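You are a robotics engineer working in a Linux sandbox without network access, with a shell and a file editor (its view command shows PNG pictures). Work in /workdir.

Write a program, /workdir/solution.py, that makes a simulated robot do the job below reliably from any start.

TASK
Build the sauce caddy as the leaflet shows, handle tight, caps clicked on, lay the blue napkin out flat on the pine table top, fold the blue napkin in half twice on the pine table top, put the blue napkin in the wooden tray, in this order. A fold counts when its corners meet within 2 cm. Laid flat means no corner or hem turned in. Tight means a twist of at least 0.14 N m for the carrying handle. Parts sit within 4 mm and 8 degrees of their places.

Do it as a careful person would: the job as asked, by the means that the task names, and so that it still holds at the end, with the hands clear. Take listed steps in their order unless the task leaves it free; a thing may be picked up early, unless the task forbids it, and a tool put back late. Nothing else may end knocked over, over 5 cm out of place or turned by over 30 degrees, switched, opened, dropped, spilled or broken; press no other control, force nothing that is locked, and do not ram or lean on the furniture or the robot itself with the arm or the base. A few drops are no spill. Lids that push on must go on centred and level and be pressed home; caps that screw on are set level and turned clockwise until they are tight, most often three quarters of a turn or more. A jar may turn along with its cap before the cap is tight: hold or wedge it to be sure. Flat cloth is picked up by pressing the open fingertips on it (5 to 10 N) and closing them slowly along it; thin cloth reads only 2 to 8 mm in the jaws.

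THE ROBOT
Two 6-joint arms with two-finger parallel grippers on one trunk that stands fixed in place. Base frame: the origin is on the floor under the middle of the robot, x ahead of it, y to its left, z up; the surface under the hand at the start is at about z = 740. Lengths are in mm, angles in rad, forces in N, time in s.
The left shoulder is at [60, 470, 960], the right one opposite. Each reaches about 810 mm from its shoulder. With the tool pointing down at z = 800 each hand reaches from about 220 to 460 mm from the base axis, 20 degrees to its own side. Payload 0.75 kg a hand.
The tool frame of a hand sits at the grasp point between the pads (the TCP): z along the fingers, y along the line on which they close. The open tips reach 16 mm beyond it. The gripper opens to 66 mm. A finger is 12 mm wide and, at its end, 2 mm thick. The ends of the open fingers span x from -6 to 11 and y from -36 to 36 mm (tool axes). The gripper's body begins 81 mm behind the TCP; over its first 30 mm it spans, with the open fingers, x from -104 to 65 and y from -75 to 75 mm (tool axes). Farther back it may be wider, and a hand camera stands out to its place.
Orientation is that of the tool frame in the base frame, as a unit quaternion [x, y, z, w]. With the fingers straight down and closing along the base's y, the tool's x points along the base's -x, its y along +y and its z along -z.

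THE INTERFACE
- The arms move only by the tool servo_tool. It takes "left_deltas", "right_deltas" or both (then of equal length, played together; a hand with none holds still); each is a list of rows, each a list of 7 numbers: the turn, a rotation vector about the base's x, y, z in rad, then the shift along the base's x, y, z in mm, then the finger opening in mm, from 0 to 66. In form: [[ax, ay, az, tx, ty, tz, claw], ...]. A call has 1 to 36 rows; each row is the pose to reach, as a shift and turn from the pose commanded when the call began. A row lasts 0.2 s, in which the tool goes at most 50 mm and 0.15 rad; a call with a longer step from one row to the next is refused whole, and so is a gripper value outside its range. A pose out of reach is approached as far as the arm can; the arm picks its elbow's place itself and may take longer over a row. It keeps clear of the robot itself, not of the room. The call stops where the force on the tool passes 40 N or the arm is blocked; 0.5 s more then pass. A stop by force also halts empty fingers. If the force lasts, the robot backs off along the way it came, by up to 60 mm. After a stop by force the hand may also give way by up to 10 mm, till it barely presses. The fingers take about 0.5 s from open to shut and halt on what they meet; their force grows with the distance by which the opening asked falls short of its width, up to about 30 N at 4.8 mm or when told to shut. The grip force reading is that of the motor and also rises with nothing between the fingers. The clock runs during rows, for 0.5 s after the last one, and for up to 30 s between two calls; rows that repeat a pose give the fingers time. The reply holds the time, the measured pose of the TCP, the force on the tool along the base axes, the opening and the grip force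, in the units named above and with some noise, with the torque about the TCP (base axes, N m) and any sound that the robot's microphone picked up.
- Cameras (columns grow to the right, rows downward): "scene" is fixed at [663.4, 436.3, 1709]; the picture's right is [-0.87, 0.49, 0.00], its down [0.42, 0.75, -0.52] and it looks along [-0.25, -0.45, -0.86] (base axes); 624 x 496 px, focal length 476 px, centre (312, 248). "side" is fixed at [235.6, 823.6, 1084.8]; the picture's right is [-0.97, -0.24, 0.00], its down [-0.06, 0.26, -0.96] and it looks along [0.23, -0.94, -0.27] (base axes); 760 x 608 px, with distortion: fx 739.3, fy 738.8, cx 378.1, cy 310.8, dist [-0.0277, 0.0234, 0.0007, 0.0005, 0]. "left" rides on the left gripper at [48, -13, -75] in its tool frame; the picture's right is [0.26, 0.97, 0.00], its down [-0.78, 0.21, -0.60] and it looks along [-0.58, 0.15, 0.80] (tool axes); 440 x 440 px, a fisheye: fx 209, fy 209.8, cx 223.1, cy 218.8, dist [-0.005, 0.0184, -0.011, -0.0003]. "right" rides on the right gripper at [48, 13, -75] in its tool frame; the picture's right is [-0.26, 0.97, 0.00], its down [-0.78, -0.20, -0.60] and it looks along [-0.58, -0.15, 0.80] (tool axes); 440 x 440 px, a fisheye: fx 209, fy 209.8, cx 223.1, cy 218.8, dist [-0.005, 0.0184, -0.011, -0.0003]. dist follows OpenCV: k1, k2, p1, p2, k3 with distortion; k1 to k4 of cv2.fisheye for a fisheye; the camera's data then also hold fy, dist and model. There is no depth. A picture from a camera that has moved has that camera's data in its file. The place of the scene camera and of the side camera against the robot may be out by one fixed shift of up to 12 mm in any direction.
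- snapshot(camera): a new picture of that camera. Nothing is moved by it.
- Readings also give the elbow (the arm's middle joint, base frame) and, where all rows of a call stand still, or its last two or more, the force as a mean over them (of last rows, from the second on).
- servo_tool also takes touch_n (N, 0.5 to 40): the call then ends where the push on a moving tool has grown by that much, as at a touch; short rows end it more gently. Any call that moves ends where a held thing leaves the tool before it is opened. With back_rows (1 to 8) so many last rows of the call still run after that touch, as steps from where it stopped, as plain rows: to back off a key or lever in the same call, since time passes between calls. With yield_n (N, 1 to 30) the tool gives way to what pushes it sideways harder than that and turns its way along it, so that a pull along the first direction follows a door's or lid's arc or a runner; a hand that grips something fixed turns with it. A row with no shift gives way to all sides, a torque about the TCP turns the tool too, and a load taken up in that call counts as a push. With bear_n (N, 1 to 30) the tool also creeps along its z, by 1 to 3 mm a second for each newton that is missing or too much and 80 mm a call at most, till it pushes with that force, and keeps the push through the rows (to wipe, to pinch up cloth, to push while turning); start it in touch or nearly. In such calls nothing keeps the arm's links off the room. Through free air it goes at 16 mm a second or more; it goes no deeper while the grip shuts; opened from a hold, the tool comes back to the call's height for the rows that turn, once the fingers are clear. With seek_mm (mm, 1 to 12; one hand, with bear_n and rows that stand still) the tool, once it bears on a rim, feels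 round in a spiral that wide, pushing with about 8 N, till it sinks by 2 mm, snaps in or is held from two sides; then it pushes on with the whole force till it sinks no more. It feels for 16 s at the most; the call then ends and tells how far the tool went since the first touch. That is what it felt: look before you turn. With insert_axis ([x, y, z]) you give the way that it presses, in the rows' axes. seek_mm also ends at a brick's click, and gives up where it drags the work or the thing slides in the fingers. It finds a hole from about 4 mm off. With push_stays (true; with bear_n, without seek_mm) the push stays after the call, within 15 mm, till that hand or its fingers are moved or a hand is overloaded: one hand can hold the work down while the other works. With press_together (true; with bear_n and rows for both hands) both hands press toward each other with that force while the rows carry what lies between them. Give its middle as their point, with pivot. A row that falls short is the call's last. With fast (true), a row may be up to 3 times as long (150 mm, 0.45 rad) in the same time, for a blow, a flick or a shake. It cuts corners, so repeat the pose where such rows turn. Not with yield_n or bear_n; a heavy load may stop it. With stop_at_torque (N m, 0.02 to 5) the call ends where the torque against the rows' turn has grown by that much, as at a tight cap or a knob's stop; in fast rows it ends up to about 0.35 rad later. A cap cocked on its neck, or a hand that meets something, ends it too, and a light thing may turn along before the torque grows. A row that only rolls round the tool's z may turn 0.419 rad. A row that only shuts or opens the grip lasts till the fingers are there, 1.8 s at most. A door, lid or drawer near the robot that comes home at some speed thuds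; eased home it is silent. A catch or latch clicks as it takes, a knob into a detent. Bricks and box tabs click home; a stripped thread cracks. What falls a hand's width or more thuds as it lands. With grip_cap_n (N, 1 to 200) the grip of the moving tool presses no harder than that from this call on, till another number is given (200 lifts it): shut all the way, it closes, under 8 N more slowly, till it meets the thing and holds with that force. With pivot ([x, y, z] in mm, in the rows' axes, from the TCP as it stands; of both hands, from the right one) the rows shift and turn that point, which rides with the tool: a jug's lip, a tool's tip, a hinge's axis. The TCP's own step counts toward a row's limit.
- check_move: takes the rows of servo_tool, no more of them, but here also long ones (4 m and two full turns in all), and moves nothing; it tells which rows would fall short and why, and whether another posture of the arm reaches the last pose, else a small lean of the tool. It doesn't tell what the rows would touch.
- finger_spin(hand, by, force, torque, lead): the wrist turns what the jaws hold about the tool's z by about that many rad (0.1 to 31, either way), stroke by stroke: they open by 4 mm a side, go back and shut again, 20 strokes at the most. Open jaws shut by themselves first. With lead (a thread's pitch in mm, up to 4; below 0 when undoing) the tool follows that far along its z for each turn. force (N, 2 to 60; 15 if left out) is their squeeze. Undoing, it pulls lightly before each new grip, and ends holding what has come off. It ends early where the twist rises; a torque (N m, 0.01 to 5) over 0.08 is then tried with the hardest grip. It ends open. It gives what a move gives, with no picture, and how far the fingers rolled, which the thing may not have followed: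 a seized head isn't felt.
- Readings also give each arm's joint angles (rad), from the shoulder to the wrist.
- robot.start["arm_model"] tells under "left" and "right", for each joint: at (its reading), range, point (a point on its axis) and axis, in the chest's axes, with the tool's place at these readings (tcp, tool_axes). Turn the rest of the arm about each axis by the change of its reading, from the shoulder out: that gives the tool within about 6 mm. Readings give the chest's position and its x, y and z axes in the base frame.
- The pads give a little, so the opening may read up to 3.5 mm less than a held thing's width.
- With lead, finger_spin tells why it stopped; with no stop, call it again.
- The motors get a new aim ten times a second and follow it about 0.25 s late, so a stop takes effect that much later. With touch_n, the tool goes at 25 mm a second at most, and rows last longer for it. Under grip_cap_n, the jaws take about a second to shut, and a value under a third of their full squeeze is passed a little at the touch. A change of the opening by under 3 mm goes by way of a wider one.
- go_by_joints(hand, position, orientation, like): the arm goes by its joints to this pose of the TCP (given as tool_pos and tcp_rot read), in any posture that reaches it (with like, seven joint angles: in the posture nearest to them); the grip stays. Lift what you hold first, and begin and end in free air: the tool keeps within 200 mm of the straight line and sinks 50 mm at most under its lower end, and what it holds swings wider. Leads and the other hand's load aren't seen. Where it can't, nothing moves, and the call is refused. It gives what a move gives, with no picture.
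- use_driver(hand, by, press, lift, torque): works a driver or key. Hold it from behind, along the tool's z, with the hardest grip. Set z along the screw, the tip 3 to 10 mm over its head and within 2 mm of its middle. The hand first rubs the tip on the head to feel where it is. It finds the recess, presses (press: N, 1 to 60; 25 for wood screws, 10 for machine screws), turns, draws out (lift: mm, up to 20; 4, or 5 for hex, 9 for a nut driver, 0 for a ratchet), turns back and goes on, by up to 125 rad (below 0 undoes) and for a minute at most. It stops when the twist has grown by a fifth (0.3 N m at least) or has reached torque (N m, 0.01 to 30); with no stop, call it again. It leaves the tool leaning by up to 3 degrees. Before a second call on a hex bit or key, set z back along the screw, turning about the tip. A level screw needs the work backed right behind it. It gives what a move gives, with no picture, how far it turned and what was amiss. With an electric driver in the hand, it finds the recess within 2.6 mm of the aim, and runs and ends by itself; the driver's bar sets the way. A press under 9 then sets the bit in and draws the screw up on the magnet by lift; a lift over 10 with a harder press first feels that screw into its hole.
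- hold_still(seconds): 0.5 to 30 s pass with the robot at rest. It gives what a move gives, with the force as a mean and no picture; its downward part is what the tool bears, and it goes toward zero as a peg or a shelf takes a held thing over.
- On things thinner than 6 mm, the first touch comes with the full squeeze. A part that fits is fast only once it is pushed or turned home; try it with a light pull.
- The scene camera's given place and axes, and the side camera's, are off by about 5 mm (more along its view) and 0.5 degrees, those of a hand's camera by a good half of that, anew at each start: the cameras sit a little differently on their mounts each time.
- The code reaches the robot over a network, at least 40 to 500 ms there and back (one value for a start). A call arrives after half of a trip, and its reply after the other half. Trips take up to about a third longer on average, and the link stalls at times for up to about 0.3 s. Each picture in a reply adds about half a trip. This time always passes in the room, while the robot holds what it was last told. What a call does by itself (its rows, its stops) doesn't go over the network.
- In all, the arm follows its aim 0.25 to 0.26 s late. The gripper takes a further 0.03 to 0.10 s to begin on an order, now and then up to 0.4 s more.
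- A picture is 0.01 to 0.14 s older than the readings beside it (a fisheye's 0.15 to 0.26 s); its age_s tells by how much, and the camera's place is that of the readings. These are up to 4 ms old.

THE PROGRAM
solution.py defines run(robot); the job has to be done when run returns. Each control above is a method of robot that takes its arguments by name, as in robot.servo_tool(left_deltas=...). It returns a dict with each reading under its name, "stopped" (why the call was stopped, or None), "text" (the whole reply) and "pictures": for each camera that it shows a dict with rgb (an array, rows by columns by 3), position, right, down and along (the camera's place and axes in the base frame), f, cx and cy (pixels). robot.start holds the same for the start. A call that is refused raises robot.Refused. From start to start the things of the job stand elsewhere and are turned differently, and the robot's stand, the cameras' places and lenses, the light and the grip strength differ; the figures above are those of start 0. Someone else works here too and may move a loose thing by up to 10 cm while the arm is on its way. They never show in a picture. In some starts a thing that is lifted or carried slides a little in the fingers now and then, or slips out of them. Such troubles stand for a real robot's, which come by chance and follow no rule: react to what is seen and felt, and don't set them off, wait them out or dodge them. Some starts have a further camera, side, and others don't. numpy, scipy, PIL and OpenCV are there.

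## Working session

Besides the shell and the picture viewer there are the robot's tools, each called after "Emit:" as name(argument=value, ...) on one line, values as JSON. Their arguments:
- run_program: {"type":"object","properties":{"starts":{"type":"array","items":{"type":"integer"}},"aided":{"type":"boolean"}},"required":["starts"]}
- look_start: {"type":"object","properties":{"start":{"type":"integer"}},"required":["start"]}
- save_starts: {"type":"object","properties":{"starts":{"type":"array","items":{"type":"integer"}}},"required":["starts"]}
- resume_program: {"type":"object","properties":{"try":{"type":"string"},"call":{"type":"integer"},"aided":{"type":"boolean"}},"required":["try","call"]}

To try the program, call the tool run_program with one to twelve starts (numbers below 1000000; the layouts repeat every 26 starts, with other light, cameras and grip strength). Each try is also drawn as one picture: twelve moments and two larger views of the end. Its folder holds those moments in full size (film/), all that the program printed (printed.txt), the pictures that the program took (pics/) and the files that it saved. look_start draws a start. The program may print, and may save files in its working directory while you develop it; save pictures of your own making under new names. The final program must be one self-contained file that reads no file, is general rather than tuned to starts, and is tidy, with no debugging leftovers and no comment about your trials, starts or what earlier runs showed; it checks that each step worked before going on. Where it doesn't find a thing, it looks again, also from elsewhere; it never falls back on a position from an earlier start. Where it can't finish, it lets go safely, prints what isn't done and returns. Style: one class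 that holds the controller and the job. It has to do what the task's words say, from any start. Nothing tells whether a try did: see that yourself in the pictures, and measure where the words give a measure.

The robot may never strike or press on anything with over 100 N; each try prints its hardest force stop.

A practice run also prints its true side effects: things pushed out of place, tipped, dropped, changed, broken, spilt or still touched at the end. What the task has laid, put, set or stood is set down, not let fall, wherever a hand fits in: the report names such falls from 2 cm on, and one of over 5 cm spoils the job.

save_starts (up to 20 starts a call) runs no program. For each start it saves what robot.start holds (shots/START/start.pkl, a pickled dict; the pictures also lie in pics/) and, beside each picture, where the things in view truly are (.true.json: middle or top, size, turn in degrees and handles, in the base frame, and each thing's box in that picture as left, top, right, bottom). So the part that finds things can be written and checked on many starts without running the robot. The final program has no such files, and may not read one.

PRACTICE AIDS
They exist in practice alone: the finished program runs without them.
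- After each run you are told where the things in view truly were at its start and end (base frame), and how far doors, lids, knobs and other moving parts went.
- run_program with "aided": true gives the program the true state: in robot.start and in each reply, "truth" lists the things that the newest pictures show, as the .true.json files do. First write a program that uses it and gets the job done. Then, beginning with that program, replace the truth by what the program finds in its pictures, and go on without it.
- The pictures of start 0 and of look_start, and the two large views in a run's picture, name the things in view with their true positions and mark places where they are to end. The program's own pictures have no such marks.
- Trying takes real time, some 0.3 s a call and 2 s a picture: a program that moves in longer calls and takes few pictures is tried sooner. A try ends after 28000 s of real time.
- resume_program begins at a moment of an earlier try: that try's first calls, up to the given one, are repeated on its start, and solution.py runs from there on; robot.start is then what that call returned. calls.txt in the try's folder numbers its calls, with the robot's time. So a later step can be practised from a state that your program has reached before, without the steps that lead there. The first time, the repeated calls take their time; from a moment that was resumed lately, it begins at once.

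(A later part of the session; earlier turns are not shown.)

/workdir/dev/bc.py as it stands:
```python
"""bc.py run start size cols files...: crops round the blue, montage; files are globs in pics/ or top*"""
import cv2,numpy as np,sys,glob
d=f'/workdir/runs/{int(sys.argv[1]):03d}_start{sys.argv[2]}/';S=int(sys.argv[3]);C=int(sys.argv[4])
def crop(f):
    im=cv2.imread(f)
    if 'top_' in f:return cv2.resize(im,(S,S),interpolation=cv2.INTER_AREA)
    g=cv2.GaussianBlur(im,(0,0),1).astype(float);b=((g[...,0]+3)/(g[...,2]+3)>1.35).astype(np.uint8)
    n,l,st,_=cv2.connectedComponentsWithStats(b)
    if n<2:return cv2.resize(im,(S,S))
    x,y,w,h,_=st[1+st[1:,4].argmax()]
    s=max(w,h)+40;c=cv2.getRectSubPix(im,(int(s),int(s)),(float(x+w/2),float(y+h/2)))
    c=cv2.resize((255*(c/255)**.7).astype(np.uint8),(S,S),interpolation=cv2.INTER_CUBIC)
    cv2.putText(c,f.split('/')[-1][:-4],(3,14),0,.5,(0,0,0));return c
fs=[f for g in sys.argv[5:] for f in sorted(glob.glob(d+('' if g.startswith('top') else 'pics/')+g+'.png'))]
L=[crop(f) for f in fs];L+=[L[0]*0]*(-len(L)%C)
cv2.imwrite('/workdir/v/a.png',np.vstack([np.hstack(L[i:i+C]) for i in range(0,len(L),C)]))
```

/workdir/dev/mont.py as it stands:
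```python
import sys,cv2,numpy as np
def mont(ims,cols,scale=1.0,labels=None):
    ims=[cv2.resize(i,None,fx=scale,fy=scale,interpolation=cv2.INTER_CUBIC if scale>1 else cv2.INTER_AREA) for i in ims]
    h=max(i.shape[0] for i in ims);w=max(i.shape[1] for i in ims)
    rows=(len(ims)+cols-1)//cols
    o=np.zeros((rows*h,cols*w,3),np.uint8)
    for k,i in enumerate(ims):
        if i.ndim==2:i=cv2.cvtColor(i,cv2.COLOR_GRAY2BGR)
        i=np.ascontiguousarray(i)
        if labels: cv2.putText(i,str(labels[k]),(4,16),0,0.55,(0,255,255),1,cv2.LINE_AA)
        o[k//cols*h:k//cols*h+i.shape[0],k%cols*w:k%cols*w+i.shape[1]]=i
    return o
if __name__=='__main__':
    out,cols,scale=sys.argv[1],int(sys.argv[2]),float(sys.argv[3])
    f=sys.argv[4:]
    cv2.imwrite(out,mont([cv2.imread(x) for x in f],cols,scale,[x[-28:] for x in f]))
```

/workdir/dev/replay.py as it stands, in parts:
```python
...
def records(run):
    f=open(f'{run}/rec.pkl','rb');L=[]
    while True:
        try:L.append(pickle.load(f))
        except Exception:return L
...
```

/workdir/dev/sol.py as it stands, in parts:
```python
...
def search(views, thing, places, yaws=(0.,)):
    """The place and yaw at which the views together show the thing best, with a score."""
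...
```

```bash
cd /workdir; cat src/20_vision.py
```

```text
# ---------------------------------------------------------------- pictures

def lens(view, x, y):
    k = view.dist
    r2 = np.minimum(x * x + y * y, 1)
    gain = 1 + r2 * (k[0] + r2 * (k[1] + r2 * k[4]))
    return np.stack([x * gain + 2 * k[2] * x * y + k[3] * (r2 + 2 * x * x),
                     y * gain + 2 * k[3] * x * y + k[2] * (r2 + 2 * y * y)], -1)


def fisheye_gain(view, angle):
    return np.polyval(np.r_[view.dist[3::-1], 1], np.minimum(angle * angle, 1.7))


def project(view, points):
    local = (np.asarray(points, float) - view.pos) @ view.rot
    if view.fisheye:
        radius = np.hypot(local[..., 0], local[..., 1]) + 1e-9
        angle = np.arctan2(radius, local[..., 2])
        plane = local[..., :2] * (angle * fisheye_gain(view, angle) / radius)[..., None]
    else:
        depth = np.maximum(local[..., 2], 1)
        plane = lens(view, local[..., 0] / depth, local[..., 1] / depth)
    return plane * view.focal + view.centre


def rays(view, pixels):
    plane = (np.asarray(pixels, float) - view.centre) / view.focal
    if view.fisheye:
        angle = radius = norm(plane)[..., None] + 1e-9
        for _ in range(5):
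            angle = radius / fisheye_gain(view, angle)
        local = np.concatenate([plane * np.sin(angle) / radius, np.cos(angle)], -1)
    else:
        ideal = plane
        for _ in range(5):
            ideal = ideal + plane - lens(view, ideal[..., 0], ideal[..., 1])
        local = unit(np.concatenate([ideal, np.ones_like(ideal[..., :1])], -1))
    return local @ view.rot.T


def sample(image, pixels):
    """The image's values at these pixels, scaled to 0..1; 0 outside it."""
    flat = np.clip(pixels, -9, 9999).astype(np.float32).reshape(-1, 2)
    padded = np.zeros(((len(flat) // 256 + 1) * 256, 2), np.float32)
    padded[:len(flat)] = flat
    values = cv2.remap(image, padded.reshape(-1, 256, 2), None, cv2.INTER_LINEAR)
    values = values.reshape(-1, *image.shape[2:])[:len(flat)]
    return values.reshape(np.shape(pixels)[:-1] + image.shape[2:]) / np.float32(255)


def ramp(x, zero, one):
    return np.clip((x - zero) / (one - zero), 0, 1)


def smoothed(rgb):
    return cv2.GaussianBlur(rgb.astype(np.float32), (0, 0), .7) + 4


def pine_colour(rgb):
    """The table's colour, which serves as a camera's white balance."""
    image = smoothed(rgb)
    warm, cool = np.log(image[..., 0] / image[..., 1]), np.log(image[..., 2] / image[..., 1])
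    wood = (warm > .05) & (warm < .55) & (cool < -.3) & (cool > -.85) & (image[..., 1] > 70)
    return np.median(image[wood], 0) if wood.sum() > 500 else np.array([190., 148., 92.])


def colour_maps(rgb, pine):
    """How much each pixel looks like each material, 0..255."""
    red, green, blue = cv2.split(np.log(smoothed(rgb) / pine.astype(np.float32)))
    a, b = red - green, blue - green
    maps = dict(
        red=ramp(a, .42, .6),
        green=ramp(a, -.3, -.5) * ramp(b, .35, .15),
        yellow=ramp(b, -.3, -.55) * ramp(a, -.2, -.1) * ramp(a, .35, .25),
        blue=ramp(b - a, .8, 1.05) * ramp(b, .4, .55) * ramp(a, -.3, -.45),
        brown=(ramp(a + .35 * b, .04, .09) * ramp(a, -.1, -.04) * ramp(a, .6, .48)
               * ramp(green, -.15, -.35)),
        white=ramp(b, .09, .2) * ramp(b - a, 1, .8) * ramp(green, -1, -.75) * ramp(a, .05, -.03),
        dark=ramp(red, -.85, -1.15) * ramp(a, .04, -.02) * ramp(a, -.5, -.4) * ramp(b - a, 1, .85),
        pine=ramp(abs(a), .14, .08) * ramp(abs(b + .03), .28, .18) * ramp(green, -.9, -.7))
    # Toward its outline a glossy part mirrors the table, and only a tint of its own colour is left.
    maps.update({'red tint': ramp(a, .2, .48) * ramp(b, -.5, -.35),
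                 'green tint': ramp(a + b, -.18, -.5) * ramp(a, -.07, -.2),
                 'yellow tint': ramp(b, -.2, -.5) * ramp(a, -.2, -.1) * ramp(a, .35, .25)})
    maps['bare'] = ramp(b - a, .65, .2)
    maps['cloth'] = cv2.dilate(maps['blue'], np.ones((5, 5))) * (1 - maps['bare'])
    for colour in SAUCES:
        maps[colour + ' tint'] = np.maximum(maps[colour], maps[colour + ' tint'])
    return {name: (value * 255).astype(np.uint8) for name, value in maps.items()}


def blank_out(mask, pixels, margin):
    """Clears the hull of these pixels in a mask."""
    hull = cv2.convexHull(np.clip(pixels, -2000, 2000).astype(np.int32))
    cv2.fillConvexPoly(mask, hull, 0)
    cv2.polylines(mask, [hull], True, 0, 2 * margin)


def finger_pieces(gap):
    """Convex clouds of points, in the tool frame, that cover the two fingers."""
    sections = np.array([(16, -1.5, 9, 0, 2), (-24, -16, 17, 3.5, 19), (-33, -19, 25, 4.5, 25),
                         (-45, -24, 29, 5, 28), (-72, -27, 27, 5, 28)])
    for side, (a, b) in product((-1, 1), zip(sections, sections[1:])):
        yield np.array([(x, side * (gap / 2 + y), z) for z, x0, x1, y0, y1 in np.linspace(a, b, 3)
                        for x, y in product(np.linspace(x0, x1, 3), np.linspace(y0, y1, 3))])


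# ---------------------------------------------------------------- finding things

def template(kind):
    """Points that lie within and just outside a thing's outline; x faces the camera if round."""
    if kind == 'leaflet':
        slope = np.array([LEAFLET_LEAN, 0, LEAFLET_HEIGHT])
        across = np.linspace(15 - LEAFLET_HALF, LEAFLET_HALF - 15, 9)
        inside = [slope * .05 + (0, y, 0) for y in across]
        inside += [slope * t + (0, y, 0) for t in (.15, .3, .45, .6) for y in across[[0, -1]]]
        outside = [(-14, y, 0) for y in across]
        outside += [(x, y * (LEAFLET_HALF + 18), z) for x, z in ((4, 0), (8, 12), (14, 24))
                    for y in (-1, 1)]
        return np.array(inside), np.array(outside, float)
    if kind in BOX:
        half_x, half_y, top = BOX[kind]
        edge = np.array([rot_z(k * np.pi / 2) @ (1, t, 0)
                         for k in range(4) for t in np.linspace(-.9, .9, 5)])
        margin = {'caddy': 9, 'tray': 12, 'table': 18}[kind]
        inside = edge * (half_x - margin, half_y - margin, 0) + UP * top * .7
        outside = edge * (half_x + 2 * margin, half_y + 2 * margin, 0) + UP * top / 2
        return np.vstack([(25, 0, top / 2), inside]), outside
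    if kind == 'handle':
        return np.vstack([UP * 128, ring(9, 123, 6), ring(9, 134, 6)]), np.vstack(
            [ring(23, 128, 4)[1::2], ring(23, 116, 8)[[1, 7]], ring(23, 140, 8)[3:6]])
    radius, top = {'bottle': (22.5, 80), 'cap': (16, 14), 'salt': (22.5, 72)}[kind]
    inside = [UP * top / 2] + [ring(radius - 6, top * t, 6) for t in (.2, .5, .85)]
    outside = [ring(radius + 8, top * t, 4)[1::2] for t in (.3, .8)]
    outside += [ring(radius + 8, -2, 8)[[7, 0, 1]], ring(radius + 8, top + 10, 8)[3:6]]
    return np.vstack(inside), np.vstack(outside)


def contrast(view, thing, places, yaw):
    """How well the thing stands out at each place, and how far the view can tell."""
    inside, outside = template(thing.kind)
    points = np.vstack([inside, outside])
    if thing.kind in PROFILE:
        toward = unit((view.pos - places) * (1, 1, 0))
        axes = np.stack([toward, np.cross(UP, toward), np.broadcast_to(UP, toward.shape)], 1)
    else:
        axes = rot_z(yaw).T
    pixels = project(view, places[:, None] + points @ axes)
    seen = sample({'table': view.free, 'leaflet': view.open}.get(thing.kind, view.real), pixels)
    like = sample(view.maps[thing.colour], pixels)
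    if thing.kind == 'leaflet':
        like = (like + 1 - sample(view.maps['pine'], pixels)) / 2
    parts = slice(len(inside)), slice(len(inside), None)
    inner, outer = [(like * seen)[:, part].sum(1) / (seen[:, part].sum(1) + .5) for part in parts]
    share = np.minimum(*[seen[:, part].mean(1) for part in parts])
    detail = ramp(view.focal[0] / norm(places - view.pos), .15, .6)
    return inner - 1.3 * outer, ramp(share, .1 if thing.kind == 'table' else .35, .85) * detail


def search(views, thing, places, yaws=(0.,)):
    """The place and yaw at which the views together show the thing best, with a score."""
    if thing.kind not in ('table', 'leaflet'):
        core = places + template(thing.kind)[0][0]
        votes = sum(sample(np.minimum(view.maps[thing.colour], view.real), project(view, core))
                    for view in views)
        places = places[votes >= .35 * votes.max()]
    best = (-np.inf, None, None)
    for yaw in yaws:
        scores, weights = np.array([contrast(view, thing, places, yaw)
                                    for view in views]).transpose(1, 0, 2)
        total = (scores * weights).sum(0) / (weights.sum(0) + .04 + .04 * len(views))
        if total.max() > best[0]:
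            best = (float(total.max()), places[total.argmax()].copy(), yaw)
    return best


def brassiness(view, pos, rot):
    """How much yellower the middle of the caddy's -y side is than its ends, and how well it is seen."""
    half, _, top = BOX['caddy']
    patches = np.array([[(x + dx, -half, top / 2 + dz) for dx in (-9, -3, 3, 9) for dz in (-3, 0, 3)]
                        for x in (-36, -6, 6, 36)]) @ rot.T + pos
    pixels, sight = project(view, patches), view.pos - patches[1, 0]
    colours = sample(view.smooth, pixels).mean(1) + .015
    yellow = np.log(colours[:, 1] / colours[:, 2])
    rows = -top * view.focal[0] * (sight @ rot[:, 1]) / (sight @ sight)
    clear = min(sample(view.open, pixels).mean(1).min(),
                sample(view.maps['brown'], pixels[[0, 3]]).mean(1).min())
    return yellow[1:3].min() - yellow[[0, 3]].max(), ramp(rows, 2, 7) * ramp(clear, .4, .8)


# ---------------------------------------------------------------- measuring things

def round_outline(profile, eye):
    """Points, tangents and outward normals along a round thing's outline, seen from eye."""
    knots = np.array([(0, profile[0][1]), *profile, (0, profile[-1][1])], float)
    steps = np.diff(knots, axis=0)
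    lengths = norm(steps)
    out, up = steps[:, 1] / lengths, -steps[:, 0] / lengths
    distance = np.hypot(eye[0], eye[1]) + 1e-6
    angles = (np.arange(40) + .5) * np.pi / 20
    facing = (out[:, None] * (distance * np.cos(angles) - knots[:-1, :1])
              + (up * (eye[2] - knots[:-1, 1]))[:, None])
    rows = []
    for i in range(1, len(knots) - 1):
        if steps[i - 1, 0] * steps[i, 1] > steps[i - 1, 1] * steps[i, 0]:
            rows += [(*knots[i], angle, 0, 0, 1, out[i - 1] + out[i], up[i - 1] + up[i])
                     for angle in angles[facing[i - 1] * facing[i] < 0]
                     ][::max(1, int(18 / knots[i, 0]))]
        if abs(out[i]) > 1e-6:
            cosine = (knots[i, 0] - up[i] * (eye[2] - knots[i, 1]) / out[i]) / distance
            count = int(lengths[i] / 3) if abs(cosine) < 1 else 0
            rows += [(*(knots[i] + steps[i] * (j + .5) / count), side * np.arccos(cosine),
                      *steps[i] / lengths[i], 0, out[i], up[i])
                     for j in range(count) for side in (-1, 1)]
    radius, z, angle, along_r, along_z, around, out_r, out_z = np.array(rows).T
    c, s = np.cos(angle + bearing(eye)), np.sin(angle + bearing(eye))
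    points = np.c_[radius * c, radius * s, z]
    tangents = np.c_[along_r * c - around * s, along_r * s + around * c, along_z]
    normals = unit(np.cross(tangents, points - eye))
    normals *= np.sign((normals * np.c_[out_r * c, out_r * s, out_z]).sum(1))[:, None]
    beside = points + normals * .8
    sight = beside[:, None] + unit(beside - eye)[:, None] * (
        np.linspace(-1.1, 1.1, 111)[:, None] * knots[-1, 1])
    body = np.interp(sight[..., 2], knots[:, 1] + 1e-6 * np.arange(len(knots)), knots[:, 0])
    clear = (norm(sight[..., :2]) >= body).all(1)
    return points[clear], tangents[clear], normals[clear]


def box_outline(size, eye):
    parts = []
    for k in range(4):
        normal, tangent, _ = rot_z(k * np.pi / 2).T
        reach, half = size[k % 2], size[1 - k % 2]
        along = np.linspace(-.92, .92, int(20 + half / 8))[:, None] * half
        points = normal * reach + along * tangent + UP * (0 if eye @ normal > reach else size[2])
        parts.append([points, np.tile(tangent, along.shape), np.tile(normal, along.shape)])
    return np.concatenate(parts, 1)


def outlines(thing, eye):
    """The thing's edges as (points, tangents, normals, material within), in its own frame."""
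    if thing.kind in PROFILE:
        edge = np.array(round_outline(PROFILE[thing.kind], eye))
        if thing.fitted:
            edge = edge[:, edge[0, :, 2] + thing.pos[2] > TABLE + BOX['caddy'][2] + 2]
        if thing.kind == 'handle':
            knob = edge[0, :, 2] > 113
            return [(*edge[:, knob], 'brown'), (*edge[:, ~knob], None)]
        return [(*edge, None if thing.kind == 'salt' else thing.colour + ' tint')]
    if thing.kind == 'corner':
        hem, flank = np.array([1., 0, 0]), np.array([0., thing.side, 0])
        return [(np.outer(np.linspace(-12, -length, 20), along), np.tile(along, (20, 1)),
                 np.tile(outward, (20, 1)), thing.colour)
                for along, outward, length in ((flank, hem, 90), (hem, flank, 70))]
    edge = box_outline(BOX[thing.kind], eye)
    if thing.kind == 'table':
        edge = edge[:, edge[2, :, 0] < .5]
    found = [(*edge, thing.colour)]
    if thing.kind == 'caddy':
        spokes = ring(1, 0, 32)
        found += [(spokes * WELL_RADIUS + (x * WELL_OFFSET, y * WELL_OFFSET, BOX['caddy'][2]),
                   np.cross(UP, spokes), spokes, 'well') for x, y in WELL_OF.values()]
    return found


def trace(view, thing, edge, reach):
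    """Finds an expected edge within reach pixels; returns its sighting."""
    local, tangents, normals, material = edge
    points = local @ thing.rot.T + thing.pos
    pixels = project(view, points)
    across = unit((project(view, points + tangents @ thing.rot.T * .2) - pixels)[:, ::-1] * (1, -1))
    outward = project(view, points + normals @ thing.rot.T * .2) - pixels
    across *= np.sign((outward * across).sum(1))[:, None]
    offsets = np.arange(-reach - 2.5, reach + 2.6, .5)
    lines = pixels[:, None] + across[:, None] * offsets[:, None]
    colours, free = sample(view.smooth, lines), sample(view.free, lines)
    light = colours.mean(2)
    slope = norm(colours[:, 6:-4] - colours[:, 4:-6])
    score = slope / (light[:, 5:-5] + .08)
    if material == 'finger':
        score *= (light[:, 10:] > 1.3 * light[:, :-10]) * sample(view.maps['dark'], lines)[:, :-10]
        free[:] = 1
    elif material == 'well':
        wood = sample(view.maps['brown'], lines)
        score *= (light[:, 7:-3] > light[:, 3:-7]) * wood[:, 10:] * wood[:, :-10]
    elif material:
        like = sample(view.maps[material], lines)
        score = np.sqrt(score) * .4 * np.clip(like[:, :-10] - like[:, 10:], 0, 1)
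    offsets = offsets[5:-5]
    peak = np.zeros_like(slope, bool)
    peak[:, 2:-2] = (slope[:, 2:-2] >= slope[:, 1:-3]) & (slope[:, 2:-2] >= slope[:, 3:-1])
    score = score * peak * np.exp(-.5 * (offsets / reach) ** 2)
    row, best = np.arange(len(local)), score.argmax(1).clip(2, len(offsets) - 3)
    linear = colours ** GAMMA
    before, middle, after = [norm(linear[row, best + k + 2] - linear[row, best + k]) for k in (2, 4, 6)]
    shift = offsets[best] + np.clip(
        .5 * (before - after) / np.minimum(before - 2 * middle + after, -1e-6), -.9, .9)
    good = ((score[row, best] > .04) & (free[row, best + 1] > .99) & (free[row, best + 9] > .99)
            & (free[:, free.shape[1] // 2] > .99) & ((points - view.pos) @ view.rot[:, 2] > 10))
    return Record(view=view, thing=thing, points=local[good], across=across[good],
                  pixels=(pixels + across * shift[:, None])[good],
                  expected=int((free[:, free.shape[1] // 2] > .99).sum()))


def unknown(sigma):
    """Values to be estimated, each expected within its sigma of zero."""
    return Record(value=np.zeros(len(sigma)), sigma=np.array(sigma, float))


def displaced(pose, twist):
    return compose(pose, (twist[3:], turn(twist[:3])))


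def on_table(thing):
    """How far a fit may turn and shift a thing that stands on the table."""
    return [0, 0, .2 * (thing.kind in ('caddy', 'tray')), 30, 30, 0]


def loosen(thing, sigma, frame=None):
    """Lets a fit turn and shift the thing about a frame (its own by default)."""
    frame = frame or (thing.pos, thing.rot)
    within = compose(invert(frame), (thing.pos, thing.rot))
    change = unknown(np.maximum(sigma, 1e-5))
    thing.unknowns = [change]
    thing.pose = lambda: compose(displaced(frame, change.value), within)
    return change


def sensitivity(frame, columns, size):
    """Updates a view's or a thing's pose; returns how it turns and shifts with the unknowns."""
    frame.pos, frame.rot = frame.pose()
    result = np.zeros((6, size))
    for block in frame.unknowns:
        for i, column in enumerate(columns.get(id(block), ())):
            block.value[i] += 1e-5
            pos, rot = frame.pose()
            block.value[i] -= 1e-5
            spin = rot @ frame.rot.T
            result[:, column] = np.r_[spin[2, 1], spin[0, 2], spin[1, 0], pos - frame.pos] / 1e-5
    return result


def misfit(sighting, shift=0.):
    points = sighting.points @ sighting.thing.rot.T + sighting.thing.pos + shift
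    return ((project(sighting.view, points) - sighting.pixels) * sighting.across).sum(1)


def adjust(sightings, blocks, noise, rounds=4):
    """Robust least squares: fits the blocks of unknowns to the sightings."""
    sigma = np.concatenate([block.sigma for block in blocks])
    ends = np.cumsum([len(block.sigma) for block in blocks])
    columns = {id(b): np.arange(end - len(b.sigma), end) for b, end in zip(blocks, ends)}
    frames = {id(frame): frame for s in sightings for frame in (s.view, s.thing)}
    for tolerance in np.geomspace(2 * noise, .7 * noise, rounds):
        moves = {key: sensitivity(frame, columns, len(sigma)) for key, frame in frames.items()}
        normal = np.diag(sigma ** -2.)
        gradient = np.concatenate([block.value for block in blocks]) / sigma ** 2
        for s in sightings:
            error = misfit(s)
            pull = np.stack([misfit(s, step) - error for step in np.eye(3) * .01], 1) / .01
            points = s.points @ s.thing.rot.T + s.thing.pos
            rows = np.c_[np.cross(points - s.thing.pos, pull), pull,
                         -np.cross(points - s.view.pos, pull), -pull]
            weighted = rows.T / (1 + (error / tolerance) ** 2) ** 2 / noise ** 2
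            chain = np.vstack([moves[id(s.thing)], moves[id(s.view)]])
            normal += chain.T @ (weighted @ rows) @ chain
            gradient += chain.T @ (weighted @ error)
        step = np.linalg.solve(normal, gradient)
        for block in blocks:
            block.value -= step[columns[id(block)]]
    for frame in frames.values():
        frame.pos, frame.rot = frame.pose()
```

```bash
cd /workdir; for d in runs/*; do if [ -f $d/log.txt ] && grep -q "> pick" $d/log.txt; then echo -n "$(basename $d) p$(grep -c "> pick" $d/log.txt) l$(sed '/BUILT/,$d' $d/log.txt | grep -c "left the tool") t$(sed '/BUILT/,$d' $d/log.txt | grep -c "thud") loc$(grep -c "> locate" $d/log.txt); "; fi; done; echo; cat runs/050_start4/printed.txt | tail -20; cat runs/050_start8/printed.txt | tail; grep -h -E "measure (.*bottle|.*cap|salt|handle)" runs/0[0-5]*/log.txt | python3 -c "
import sys,re,numpy as np
for l in sys.stdin:
    m=re.search(r'\[(.*?)\] d \[(.*?)\] axis \[(.*?)\]',l)
    p,d,a=[np.array(x.split(),float) for x in m.groups()]
    if p[2]>742 and (abs(d[2])>2 or abs(a).max()>6):print(re.sub(' +',' ',l.strip())[:170])
" | head -30
```

```text
011_start0 p1 l0 t0 loc0; 011_start15 p1 l0 t0 loc0; 012_start0 p8 l1 t0 loc0; 012_start15 p9 l0 t0 loc0; 016_start0 p2 l0 t0 loc0; 016_start1 p2 l0 t0 loc0; 016_start20 p2 l0 t0 loc0; 016_start23 p2 l0 t0 loc0; 016_start25 p2 l0 t0 loc0; 016_start6 p2 l0 t0 loc0; 017_start0 p9 l0 t1 loc1; 017_start6 p10 l1 t0 loc0; 018_start0 p10 l0 t0 loc1; 018_start1 p12 l0 t0 loc0; 018_start20 p10 l0 t0 loc1; 018_start23 p10 l0 t0 loc0; 050_start0 p10 l0 t0 loc0; 050_start1 p2 l0 t0 loc0; 050_start10 p10 l0 t0 loc0; 050_start2 p10 l0 t0 loc0; 050_start20 p10 l0 t0 loc0; 050_start3 p11 l0 t0 loc0; 050_start4 p5 l1 t0 loc1; 050_start5 p10 l0 t0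 loc0; 050_start6 p11 l0 t0 loc0; 050_start7 p10 l0 t0 loc0; 050_start8 p11 l1 t1 loc1; 050_start9 p12 l2 t0 loc2; 
RuntimeError: the green bottle is not to be found
RuntimeError: the red cap does not click on
39 t83 measure handle [364.4 -59.5 790.4] d [0.3 0.6 3. ] axis [0.6 0.7] share 0.84 [T [366.0, -54.0] z[787.0, 930.0] tilt 1 yaw -44.0]
149 t381 measure yellow bottle [435.3 272.1 814.1] d [0.7 0.4 2.1] axis [ 4.8 -0.3] share 0.76 [T [440.0, 274.0] z[810.0, 909.0] tilt 5 yaw -1.0]
169 t428 measure red bottle [552.7 210.4 793.3] d [ 8.6 -1.7 1.9] axis [-6.4 1.1] share 0.59 [T [546.0, 213.0] z[790.0, 886.0] tilt 1 yaw -126.0]
39 t80 measure handle [365. -57.8 791.7] d [0.7 0.5 3.1] axis [0.4 0.7] share 0.91 [T [367.0, -52.0] z[788.0, 931.0] tilt 1 yaw -44.0]
105 t268 measure green bottle [391.6 377. 814.5] d [-15.3 12.9 7.2] axis [ 16.2 -13.2] share 0.67 [T [411.0, 363.0] z[805.0, 902.0] tilt 2 yaw -105.0]
150 t364 measure red bottle [346.3 367.5 815. ] d [4. 1.7 2.3] axis [-4.1 -4.5] share 0.60 [T [340.0, 364.0] z[811.0, 909.0] tilt 3 yaw 101.0]
152 t365 measure red bottle [358.9 367.6 818. ] d [ 5.2 11. 4. ] axis [-8.7 -8.8] share 0.67 [T [350.0, 359.0] z[810.0, 908.0] tilt 3 yaw 101.0]
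194 t448 measure yellow cap [415.2 506.1 799.1] d [0. 0.3 2.2] axis [-1.8 2. ] share 0.78 [T [415.0, 508.0] z[797.0, 829.0] tilt 1 yaw 88.0]
36 t92 measure handle [ 345.1 -282.4 794.9] d [ 0.6 -2.3 2.1] axis [0. 1.3] share 0.81 [T [343.0, -282.0] z[793.0, 936.0] tilt 1 yaw -173.0]
42 t91 measure handle [686.7 15.8 778.5] d [1. 0.4 2.7] axis [ 1.2 -1.6] share 0.87 [T [685.0, 14.0] z[775.0, 918.0] tilt 2 yaw 149.0]
46 t120 measure handle [355.1 73. 782.2] d [-0.8 -0.6 2.2] axis [-0.2 -1.3] share 0.83 [T [354.0, 73.0] z[781.0, 924.0] tilt 2 yaw -123.0]
37 t89 measure handle [ 597.4 -164.4 788. ] d [-3.1 -1.7 2.4] axis [1.6 0.7] share 0.87 [T [601.0, -161.0] z[785.0, 928.0] tilt 1 yaw -158.0]
211 t448 measure green cap [533.4 285.8 794.5] d [2. 0.2 2.5] axis [-0.5 -0.1] share 0.82 [T [536.0, 289.0] z[795.0, 827.0] tilt 0 yaw 134.0]
52 t119 measure handle [330.7 23.9 790.7] d [-0.3 -0.6 2.1] axis [ 0.5 -0.3] share 0.88 [T [334.0, 24.0] z[788.0, 931.0] tilt 1 yaw -136.0]
115 t304 measure salt [ 388.7 -111.9 792.8] d [-0.7 0.8 2.8] axis [ 1. -0.] share 0.56 [T [389.0, -109.0] z[790.0, 867.0] tilt 1 yaw 166.0]
118 t315 measure salt [358.1 64.6 843.4] d [ 0.4 -0.9 0.3] axis [12.4 11.8] share 0.64 [T [369.0, 74.0] z[836.0, 924.0] tilt 17 yaw -60.0]
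118 t315 measure salt [358.4 63.6 847. ] d [ 0.6 -2. 3.9] axis [12.4 11.9] share 0.92 [T [369.0, 74.0] z[836.0, 924.0] tilt 17 yaw -60.0]
140 t356 measure green bottle [714.9 411.9 989.5] d [-1.2 -0.2 2.5] axis [2. 0.3] share 0.71 [T [719.0, 413.0] z[986.0, 1083.0] tilt 1 yaw 118.0]
220 t520 measure green cap [584.6 -20.1 792.9] d [0.5 0.8 3.1] axis [0.3 0.8] share 0.55 [T [588.0, -17.0] z[792.0, 824.0] tilt 0 yaw 115.0]
240 t564 measure yellow cap [643.6 121.5 792.7] d [0. 0. 2.1] axis [ 0.5 -0.5] share 0.43 [T [645.0, 123.0] z[791.0, 824.0] tilt 1 yaw -143.0]
42 t90 measure handle [689.1 12.1 790.5] d [0.6 0.8 3.6] axis [ 0.5 -0.8] share 0.87 [T [687.0, 11.0] z[787.0, 929.0] tilt 1 yaw 149.0]
43 t112 measure handle [560.7 -65. 786.2] d [3.9 1.3 2.4] axis [-0.6 0. ] share 0.67 [T [556.0, -65.0] z[784.0, 927.0] tilt 1 yaw -144.0]
45 t117 measure handle [360.9 74.3 778.9] d [3. 3.4 2.2] axis [-1.8 -2.3] share 0.69 [T [356.0, 71.0] z[778.0, 921.0] tilt 1 yaw -122.0]
131 t345 measure salt [ 584.7 -185. 788.1] d [-0.8 -0.7 2.7] axis [1.1 0.8] share 0.92 [T [584.0, -183.0] z[785.0, 862.0] tilt 1 yaw 166.0]
247 t508 measure yellow cap [427.2 488.9 897.8] d [-0.2 -0.1 0.6] axis [6.5 3.9] share 0.50 [T [428.0, 491.0] z[894.0, 929.0] tilt 4 yaw 172.0]
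41 t96 measure handle [ 415.6 -179.6 790.2] d [-0.7 -0.3 2.3] axis [0.5 0.5] share 0.75 [T [415.0, -181.0] z[788.0, 930.0] tilt 1 yaw 32.0]
56 t125 measure handle [306.4 26.4 790.1] d [-0. -0.1 2.1] axis [ 0.4 -1. ] share 0.83 [T [306.0, 24.0] z[787.0, 930.0] tilt 1 yaw 55.0]
41 t90 measure handle [693.7 9.1 797.2] d [ 2. -3.3 5.1] axis [-1.4 1.2] share 0.79 [T [690.0, 10.0] z[795.0, 938.0] tilt 1 yaw 149.0]
36 t79 measure handle [ 546.7 -123.2 786.3] d [-0.4 0.4 2.4] axis [1.4 0.5] share 0.87 [T [545.0, -120.0] z[784.0, 926.0] tilt 1 yaw -105.0]
54 t125 measure handle [317.3 25.9 788.7] d [0.1 0. 2.3] axis [ 0.4 -0.7] share 0.89 [T [318.0, 22.0] z[786.0, 929.0] tilt 1 yaw -22.0]
```

```bash
cd /workdir; for r in "12 0" "17 6" "50 9"; do echo == $r; W=150 dev/lg $r 0 9999 | sed '/BUILT/,$d' | grep -B2 -A6 "left the tool" | grep -v -E "settle|look_at|route"; done; cd dev; cat > a.py <<'E'
from replay import *
import re
# heights of slides: compare truth z to tool z while held
for d in sorted(glob.glob('/workdir/runs/050_*'))+sorted(glob.glob('/workdir/runs/01[278]_*')):
    L=records(d);prev=None;out=[]
    for n,(name,k,r) in enumerate(L[:330]):
        for t in r.get('truth',[]):
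            if t.get('tilt',0)>6 and 'napkin' not in t['name'] and 'leaflet' not in t['name'] and (t['name'],) not in [o[1:2] for o in out]:out.append((n,t['name'],t['tilt']))
    print(d[-11:],out)
E
python3 a.py
```

```text
== 12 0
204 t501 < {'bear_n': 25} ['heard: snap']
204 t501 press (25, 12) {} moved [1.4 -0.4 -6.6] F [-6.2, 2.9, 24.9] gap 30.2 load-seat [3.3 -0.4 -2.1]
207 t505 < {} STOP ['row 5 (left hand): the held thing left the tool; the commanded pose is now the measured one']
208 t505 > fit (yellow cap,click_on)
208 t505 Traceback (most recent call last):
 File "solution.py", line 1300, in run
 try: exec(BODY,{**globals(),'job':job})
 ~~~~^^^^^^^^^^^^^^^^^^^^^^^^^^^^^^
== 17 6
247 t580 press (18, 8) {} moved [0.7 -3.7 -3.2] F [-3.1, 4.7, 20.1] gap 30.4 load-seat [0.2 -4.4 -0.1]
247 t580 > seated (left,yellow cap)
249 t584 < {} STOP ['row 2 (left hand): the held thing left the tool']
250 t584 measure caddy [272.9 84.4 740.] d [-0.5 0. 0.] share 0.29 [T [276, 84] z[740, 780] tilt 0 yaw 9]
250 t584 measure caddy [293.1 88. 740.] d [-2.8 3.7 0.] share 0.05 [T [276, 84] z[740, 780] tilt 0 yaw 9]
250 t584 measure yellow cap [303.5 125.2 832.6] d [-0.4 0.1 0.6] share 0.57 [T [306, 125] z[832, 864] tilt 0 yaw 119]
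250 t584 = seated True
250 t584 > fit (red cap,click_on)
== 50 9
32 t76 measure handle [594.3 -280.9 740.] d [0.1 0.2 -0.] share 0.79 [T [596, -281] z[740, 882] tilt 0 yaw -98]
35 t82 < {} STOP ['row 7 (right hand): the held thing left the tool']
36 t82 = pick False
36 t82 > locate (handle)
39 t87 measure handle [596.5 -285.3 740.] d [-0.9 -3.6 0.] share 0.56 [T [599, -284] z[740, 882] tilt 0 yaw -99]
--
48 t104 = pick False
48 t104 > locate (handle)
49 t105 < {} STOP ['row 1 (right hand): the held thing left the tool']
52 t110 measure handle [594.7 -285.7 740.] d [-1.1 -3.9 0.] share 0.53 [T [597, -285] z[740, 882] tilt 0 yaw -105]
52 t110 > pick (right,handle,0.15)
54 t118 measure handle [595.9 -284.1 740.] d [1.2 1.5 0.] share 0.89 [T [597, -285] z[740, 882] tilt 0 yaw -105]
/050_start0 []
/050_start1 []
050_start10 [(244, 'green nozzle cap', 11)]
/050_start2 []
050_start20 [(295, 'wooden tray', 42)]
/050_start3 []
/050_start4 [(146, 'green squeeze bottle', 90)]
/050_start5 []
/050_start6 []
/050_start7 []
/050_start8 [(262, 'red nozzle cap', 126)]
/050_start9 []
/012_start0 [(158, 'yellow squeeze bottle', 7), (172, 'red squeeze bottle', 7)]
012_start15 [(106, 'green squeeze bottle', 19), (156, 'red squeeze bottle', 64), (183, 'green nozzle cap', 34), (224, 'red nozzle cap', 47)]
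/017_start0 [(129, 'salt shaker', 7), (212, 'green nozzle cap', 14), (246, 'yellow squeeze bottle', 27), (246, 'yellow nozzle cap', 27)]
/017_start6 [(116, 'salt shaker', 14), (141, 'green squeeze bottle', 8)]
/018_start0 []
/018_start1 []
018_start20 []
018_start23 []
```

```bash
cd /workdir; W=150 dev/lg 50 9 28 62 | grep -v -E "look_at|route"; cd dev; cat > a.py <<'E'
from replay import *
for run,ns,nm,h in (('050_start9',[33,34,35,45,46,47,48,49,57,58,59,60],'carrying handle','right'),('017_start6',range(113,119),'salt shaker','right'),('050_start10',range(240,247),'green nozzle cap','left')):
    L=records('/workdir/runs/'+run)
    for n in ns:
        name,k,r=L[n]
        if name=='snapshot':continue
        d=k.get(h+'_deltas')
        print(n,r['t'],'rows',d and len(d),d and np.round(d[-1][3:]),r[h+'_tool_pos'],r[h+'_ft_force'],r[h+'_finger_gap'],r[h+'_gripper_force'],bool(r['stopped']),[(t['centre'],t['tilt']) for t in r.get('truth',[]) if t['name']==nm])
E
python3 a.py
```

```text
30 t74 measure handle [594.2 -281.1 740.] d [0.2 0.5 -0.] share 0.89 [T [596, -281] z[740, 882] tilt 0 yaw -98]
31 t76 settle 1 [-0. 1. 0.1] [-0.1 0.2 0.4]
32 t76 measure handle [594.3 -280.9 740.] d [0.1 0.2 -0.] share 0.79 [T [596, -281] z[740, 882] tilt 0 yaw -98]
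33 t78 settle 1 [0.1 0.4 0.3] [0. -0.1 -0.4]
35 t82 < {} STOP ['row 7 (right hand): the held thing left the tool']
36 t82 = pick False
36 t82 > locate (handle)
39 t87 measure handle [596.5 -285.3 740.] d [-0.9 -3.6 0.] share 0.56 [T [599, -284] z[740, 882] tilt 0 yaw -99]
39 t87 > pick (right,handle,0.15)
41 t95 measure handle [597.5 -284.1 740.] d [1. 1.2 0.] share 0.89 [T [599, -284] z[740, 882] tilt 0 yaw -99]
42 t97 settle 1 [-1.3 -0.9 -2.6] [-0. 0.3 -0.2]
43 t97 measure handle [597.5 -284. 740.] d [0.1 0.1 -0.] share 0.76 [T [599, -284] z[740, 882] tilt 0 yaw -99]
45 t100 settle 2 [0.6 0.2 -0.6] [0. -0.1 0.1]
48 t104 = pick False
48 t104 > locate (handle)
49 t105 < {} STOP ['row 1 (right hand): the held thing left the tool']
52 t110 measure handle [594.7 -285.7 740.] d [-1.1 -3.9 0.] share 0.53 [T [597, -285] z[740, 882] tilt 0 yaw -105]
52 t110 > pick (right,handle,0.15)
54 t118 measure handle [595.9 -284.1 740.] d [1.2 1.5 0.] share 0.89 [T [597, -285] z[740, 882] tilt 0 yaw -105]
55 t120 settle 1 [-0.8 0.6 -2.] [-0.1 0.4 -0.2]
56 t120 measure handle [596. -284.1 740.] d [0. 0. -0.] share 0.78 [T [597, -285] z[740, 882] tilt 0 yaw -105]
57 t121 settle 1 [-0.1 -0. 1.4] [0.2 -0.3 0.2]
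60 t126 measure handle [595.4 -286. 790.1] d [3. -0.2 1.8] axis [-0.5 0.3] share 0.82 [T [595, -286] z[788, 930] tilt 1 yaw -105]
60 t126 = pick True
60 t126 > set_down (right,[303.8, -25.8, 740])
62 t132 measure handle [302.3 -26.8 780.] d [0. 0. 0.5] axis [-0.2 -1.1] share 0.82 [T [305, -28] z[777, 920] tilt 1 yaw -63]
 File "solution.py", line 2034, in run
 try: exec(open('/workdir/dev/cx.py').read()+BODY,{**globals(),'job':job})
 ~~~~^^^^^^^^^^^^^^^^^^^^^^^^^^^^^^^^^^^^^^^^^^^^^^^^^^^^^^^^^^^^^^^^
 File "<string>", line 4, in <module>
 File "solution.py", line 1911, in lay_flat
 raise RuntimeError('the napkin would not lie flat')
RuntimeError: the napkin would not lie flat

33 77.5 rows 4 [  0.  -1. -20.  52.] [595.2, -279.7, 872.9] [0.5, -0.6, 2.7] 51.9 0.1 False [([596.0, -281.0, 811.0], 0)]
34 79.2 rows 4 [0. 0. 0. 0.] [596.0, -279.6, 871.8] [1.9, 1.7, 7.1] 28.8 32.6 False [([596.0, -281.0, 811.0], 0)]
35 81.8 rows 7 [ 2.  1. 69.  0.] [595.2, -281.6, 920.7] [-1.3, -0.4, 0.1] 0.1 24.9 True [([599.0, -284.0, 811.0], 0)]
45 99.9 rows 3 [ 3.  4.  1. 52.] [599.0, -283.0, 872.0] [-1.3, -0.4, 0.3] 52.1 0.1 False [([599.0, -284.0, 811.0], 0)]
46 101.7 rows 4 [0. 0. 0. 0.] [599.3, -282.0, 872.1] [-1.8, 0.4, 1.6] 28.3 33.3 False [([599.0, -284.0, 811.0], 0)]
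47 103.8 rows 7 [-1. -0. 65.  0.] [596.6, -281.7, 919.5] [0.5, 0.1, -2.1] 0.0 24.4 False [([599.0, -286.0, 811.0], 2)]
49 105.1 rows 18 [-309. -320.  135.    0.] [596.6, -281.9, 921.7] [-2.7, -1.8, 0.1] 0.0 24.8 True [([597.0, -285.0, 811.0], 0)]
57 121.4 rows 3 [  1.  -1. -18.  52.] [596.7, -283.3, 874.0] [0.8, 0.5, 1.4] 52.0 0.1 False [([597.0, -285.0, 811.0], 0)]
58 123.6 rows 4 [0. 0. 0. 0.] [596.6, -283.4, 872.6] [-2.2, 0.1, 4.9] 28.5 32.2 False [([597.0, -284.0, 811.0], 0)]
59 125.7 rows 7 [ 2.  1. 71.  0.] [595.8, -284.6, 920.6] [1.8, 0.7, -2.8] 28.5 33.2 False [([595.0, -286.0, 859.0], 1)]
113 302.3 rows 4 [0. 0. 0. 0.] [386.5, -104.9, 807.7] [-2.2, -3.6, 3.0] 44.2 28.7 False [([391.0, -108.0, 778.0], 0)]
114 304.5 rows 7 [ 0.  1. 67.  0.] [385.4, -106.7, 858.2] [0.7, 2.1, -3.7] 44.2 28.5 False [([389.0, -109.0, 828.0], 1)]
116 312.1 rows 36 [-12. 206.  40.   0.] [376.0, 83.5, 978.1] [-0.2, 0.3, -0.9] 44.2 29.2 False [([371.0, 78.0, 950.0], 14)]
117 314.7 rows 8 [ -0.  -1. -47.   0.] [374.4, 80.9, 915.2] [5.6, 8.2, -1.5] 44.2 29.1 False [([369.0, 74.0, 880.0], 17)]
240 519.4 rows 4 [ -2.  -1. -21.  54.] [532.8, -72.1, 765.6] [-3.6, 3.5, 0.8] 54.0 0.0 False [([535.0, -76.0, 756.0], 0)]
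241 521.0 rows 4 [0. 0. 0. 0.] [533.0, -72.3, 765.8] [-2.3, 3.9, 1.6] 31.0 19.5 False [([536.0, -75.0, 757.0], 0)]
242 522.9 rows 7 [-2.  2. 63.  0.] [531.2, -70.0, 810.3] [5.9, -5.9, -2.9] 31.0 20.4 False [([535.0, -73.0, 801.0], 1)]
244 530.9 rows 36 [-120.  477.  129.    0.] [412.4, 398.7, 956.3] [3.5, -2.0, -0.2] 30.9 19.4 False [([412.0, 405.0, 958.0], 11)]
245 534.1 rows 13 [-30.  32. -63.   0.] [383.8, 432.4, 907.1] [0.1, 0.8, 0.8] 30.9 19.7 False [([384.0, 438.0, 911.0], 1)]
```

```bash
cd /workdir; python3 dev/bc.py 50 0 330 4 top_0283 top_0301 top_0324 top_0363 top_0385 top_0413 top_0438 top_0462 top_0489 top_0558 top_0582 top_0608; grep -E "^(385|413|438|462|489|582|608) .*NAP" runs/050_start0/log.txt | sed -E 's/.*\]\] //'
```

```text
0.83 769.0 gaps 65.7 66.0
0.94 748.0 gaps 66.1 65.7
0.77 760.0 gaps 66.0 66.5
0.89 762.0 gaps 65.9 65.4
0.9 756.0 gaps 66.1 66.1
0.83 765.0 gaps 65.7 66.1
0.91 754.0 gaps 66.0 65.8
```

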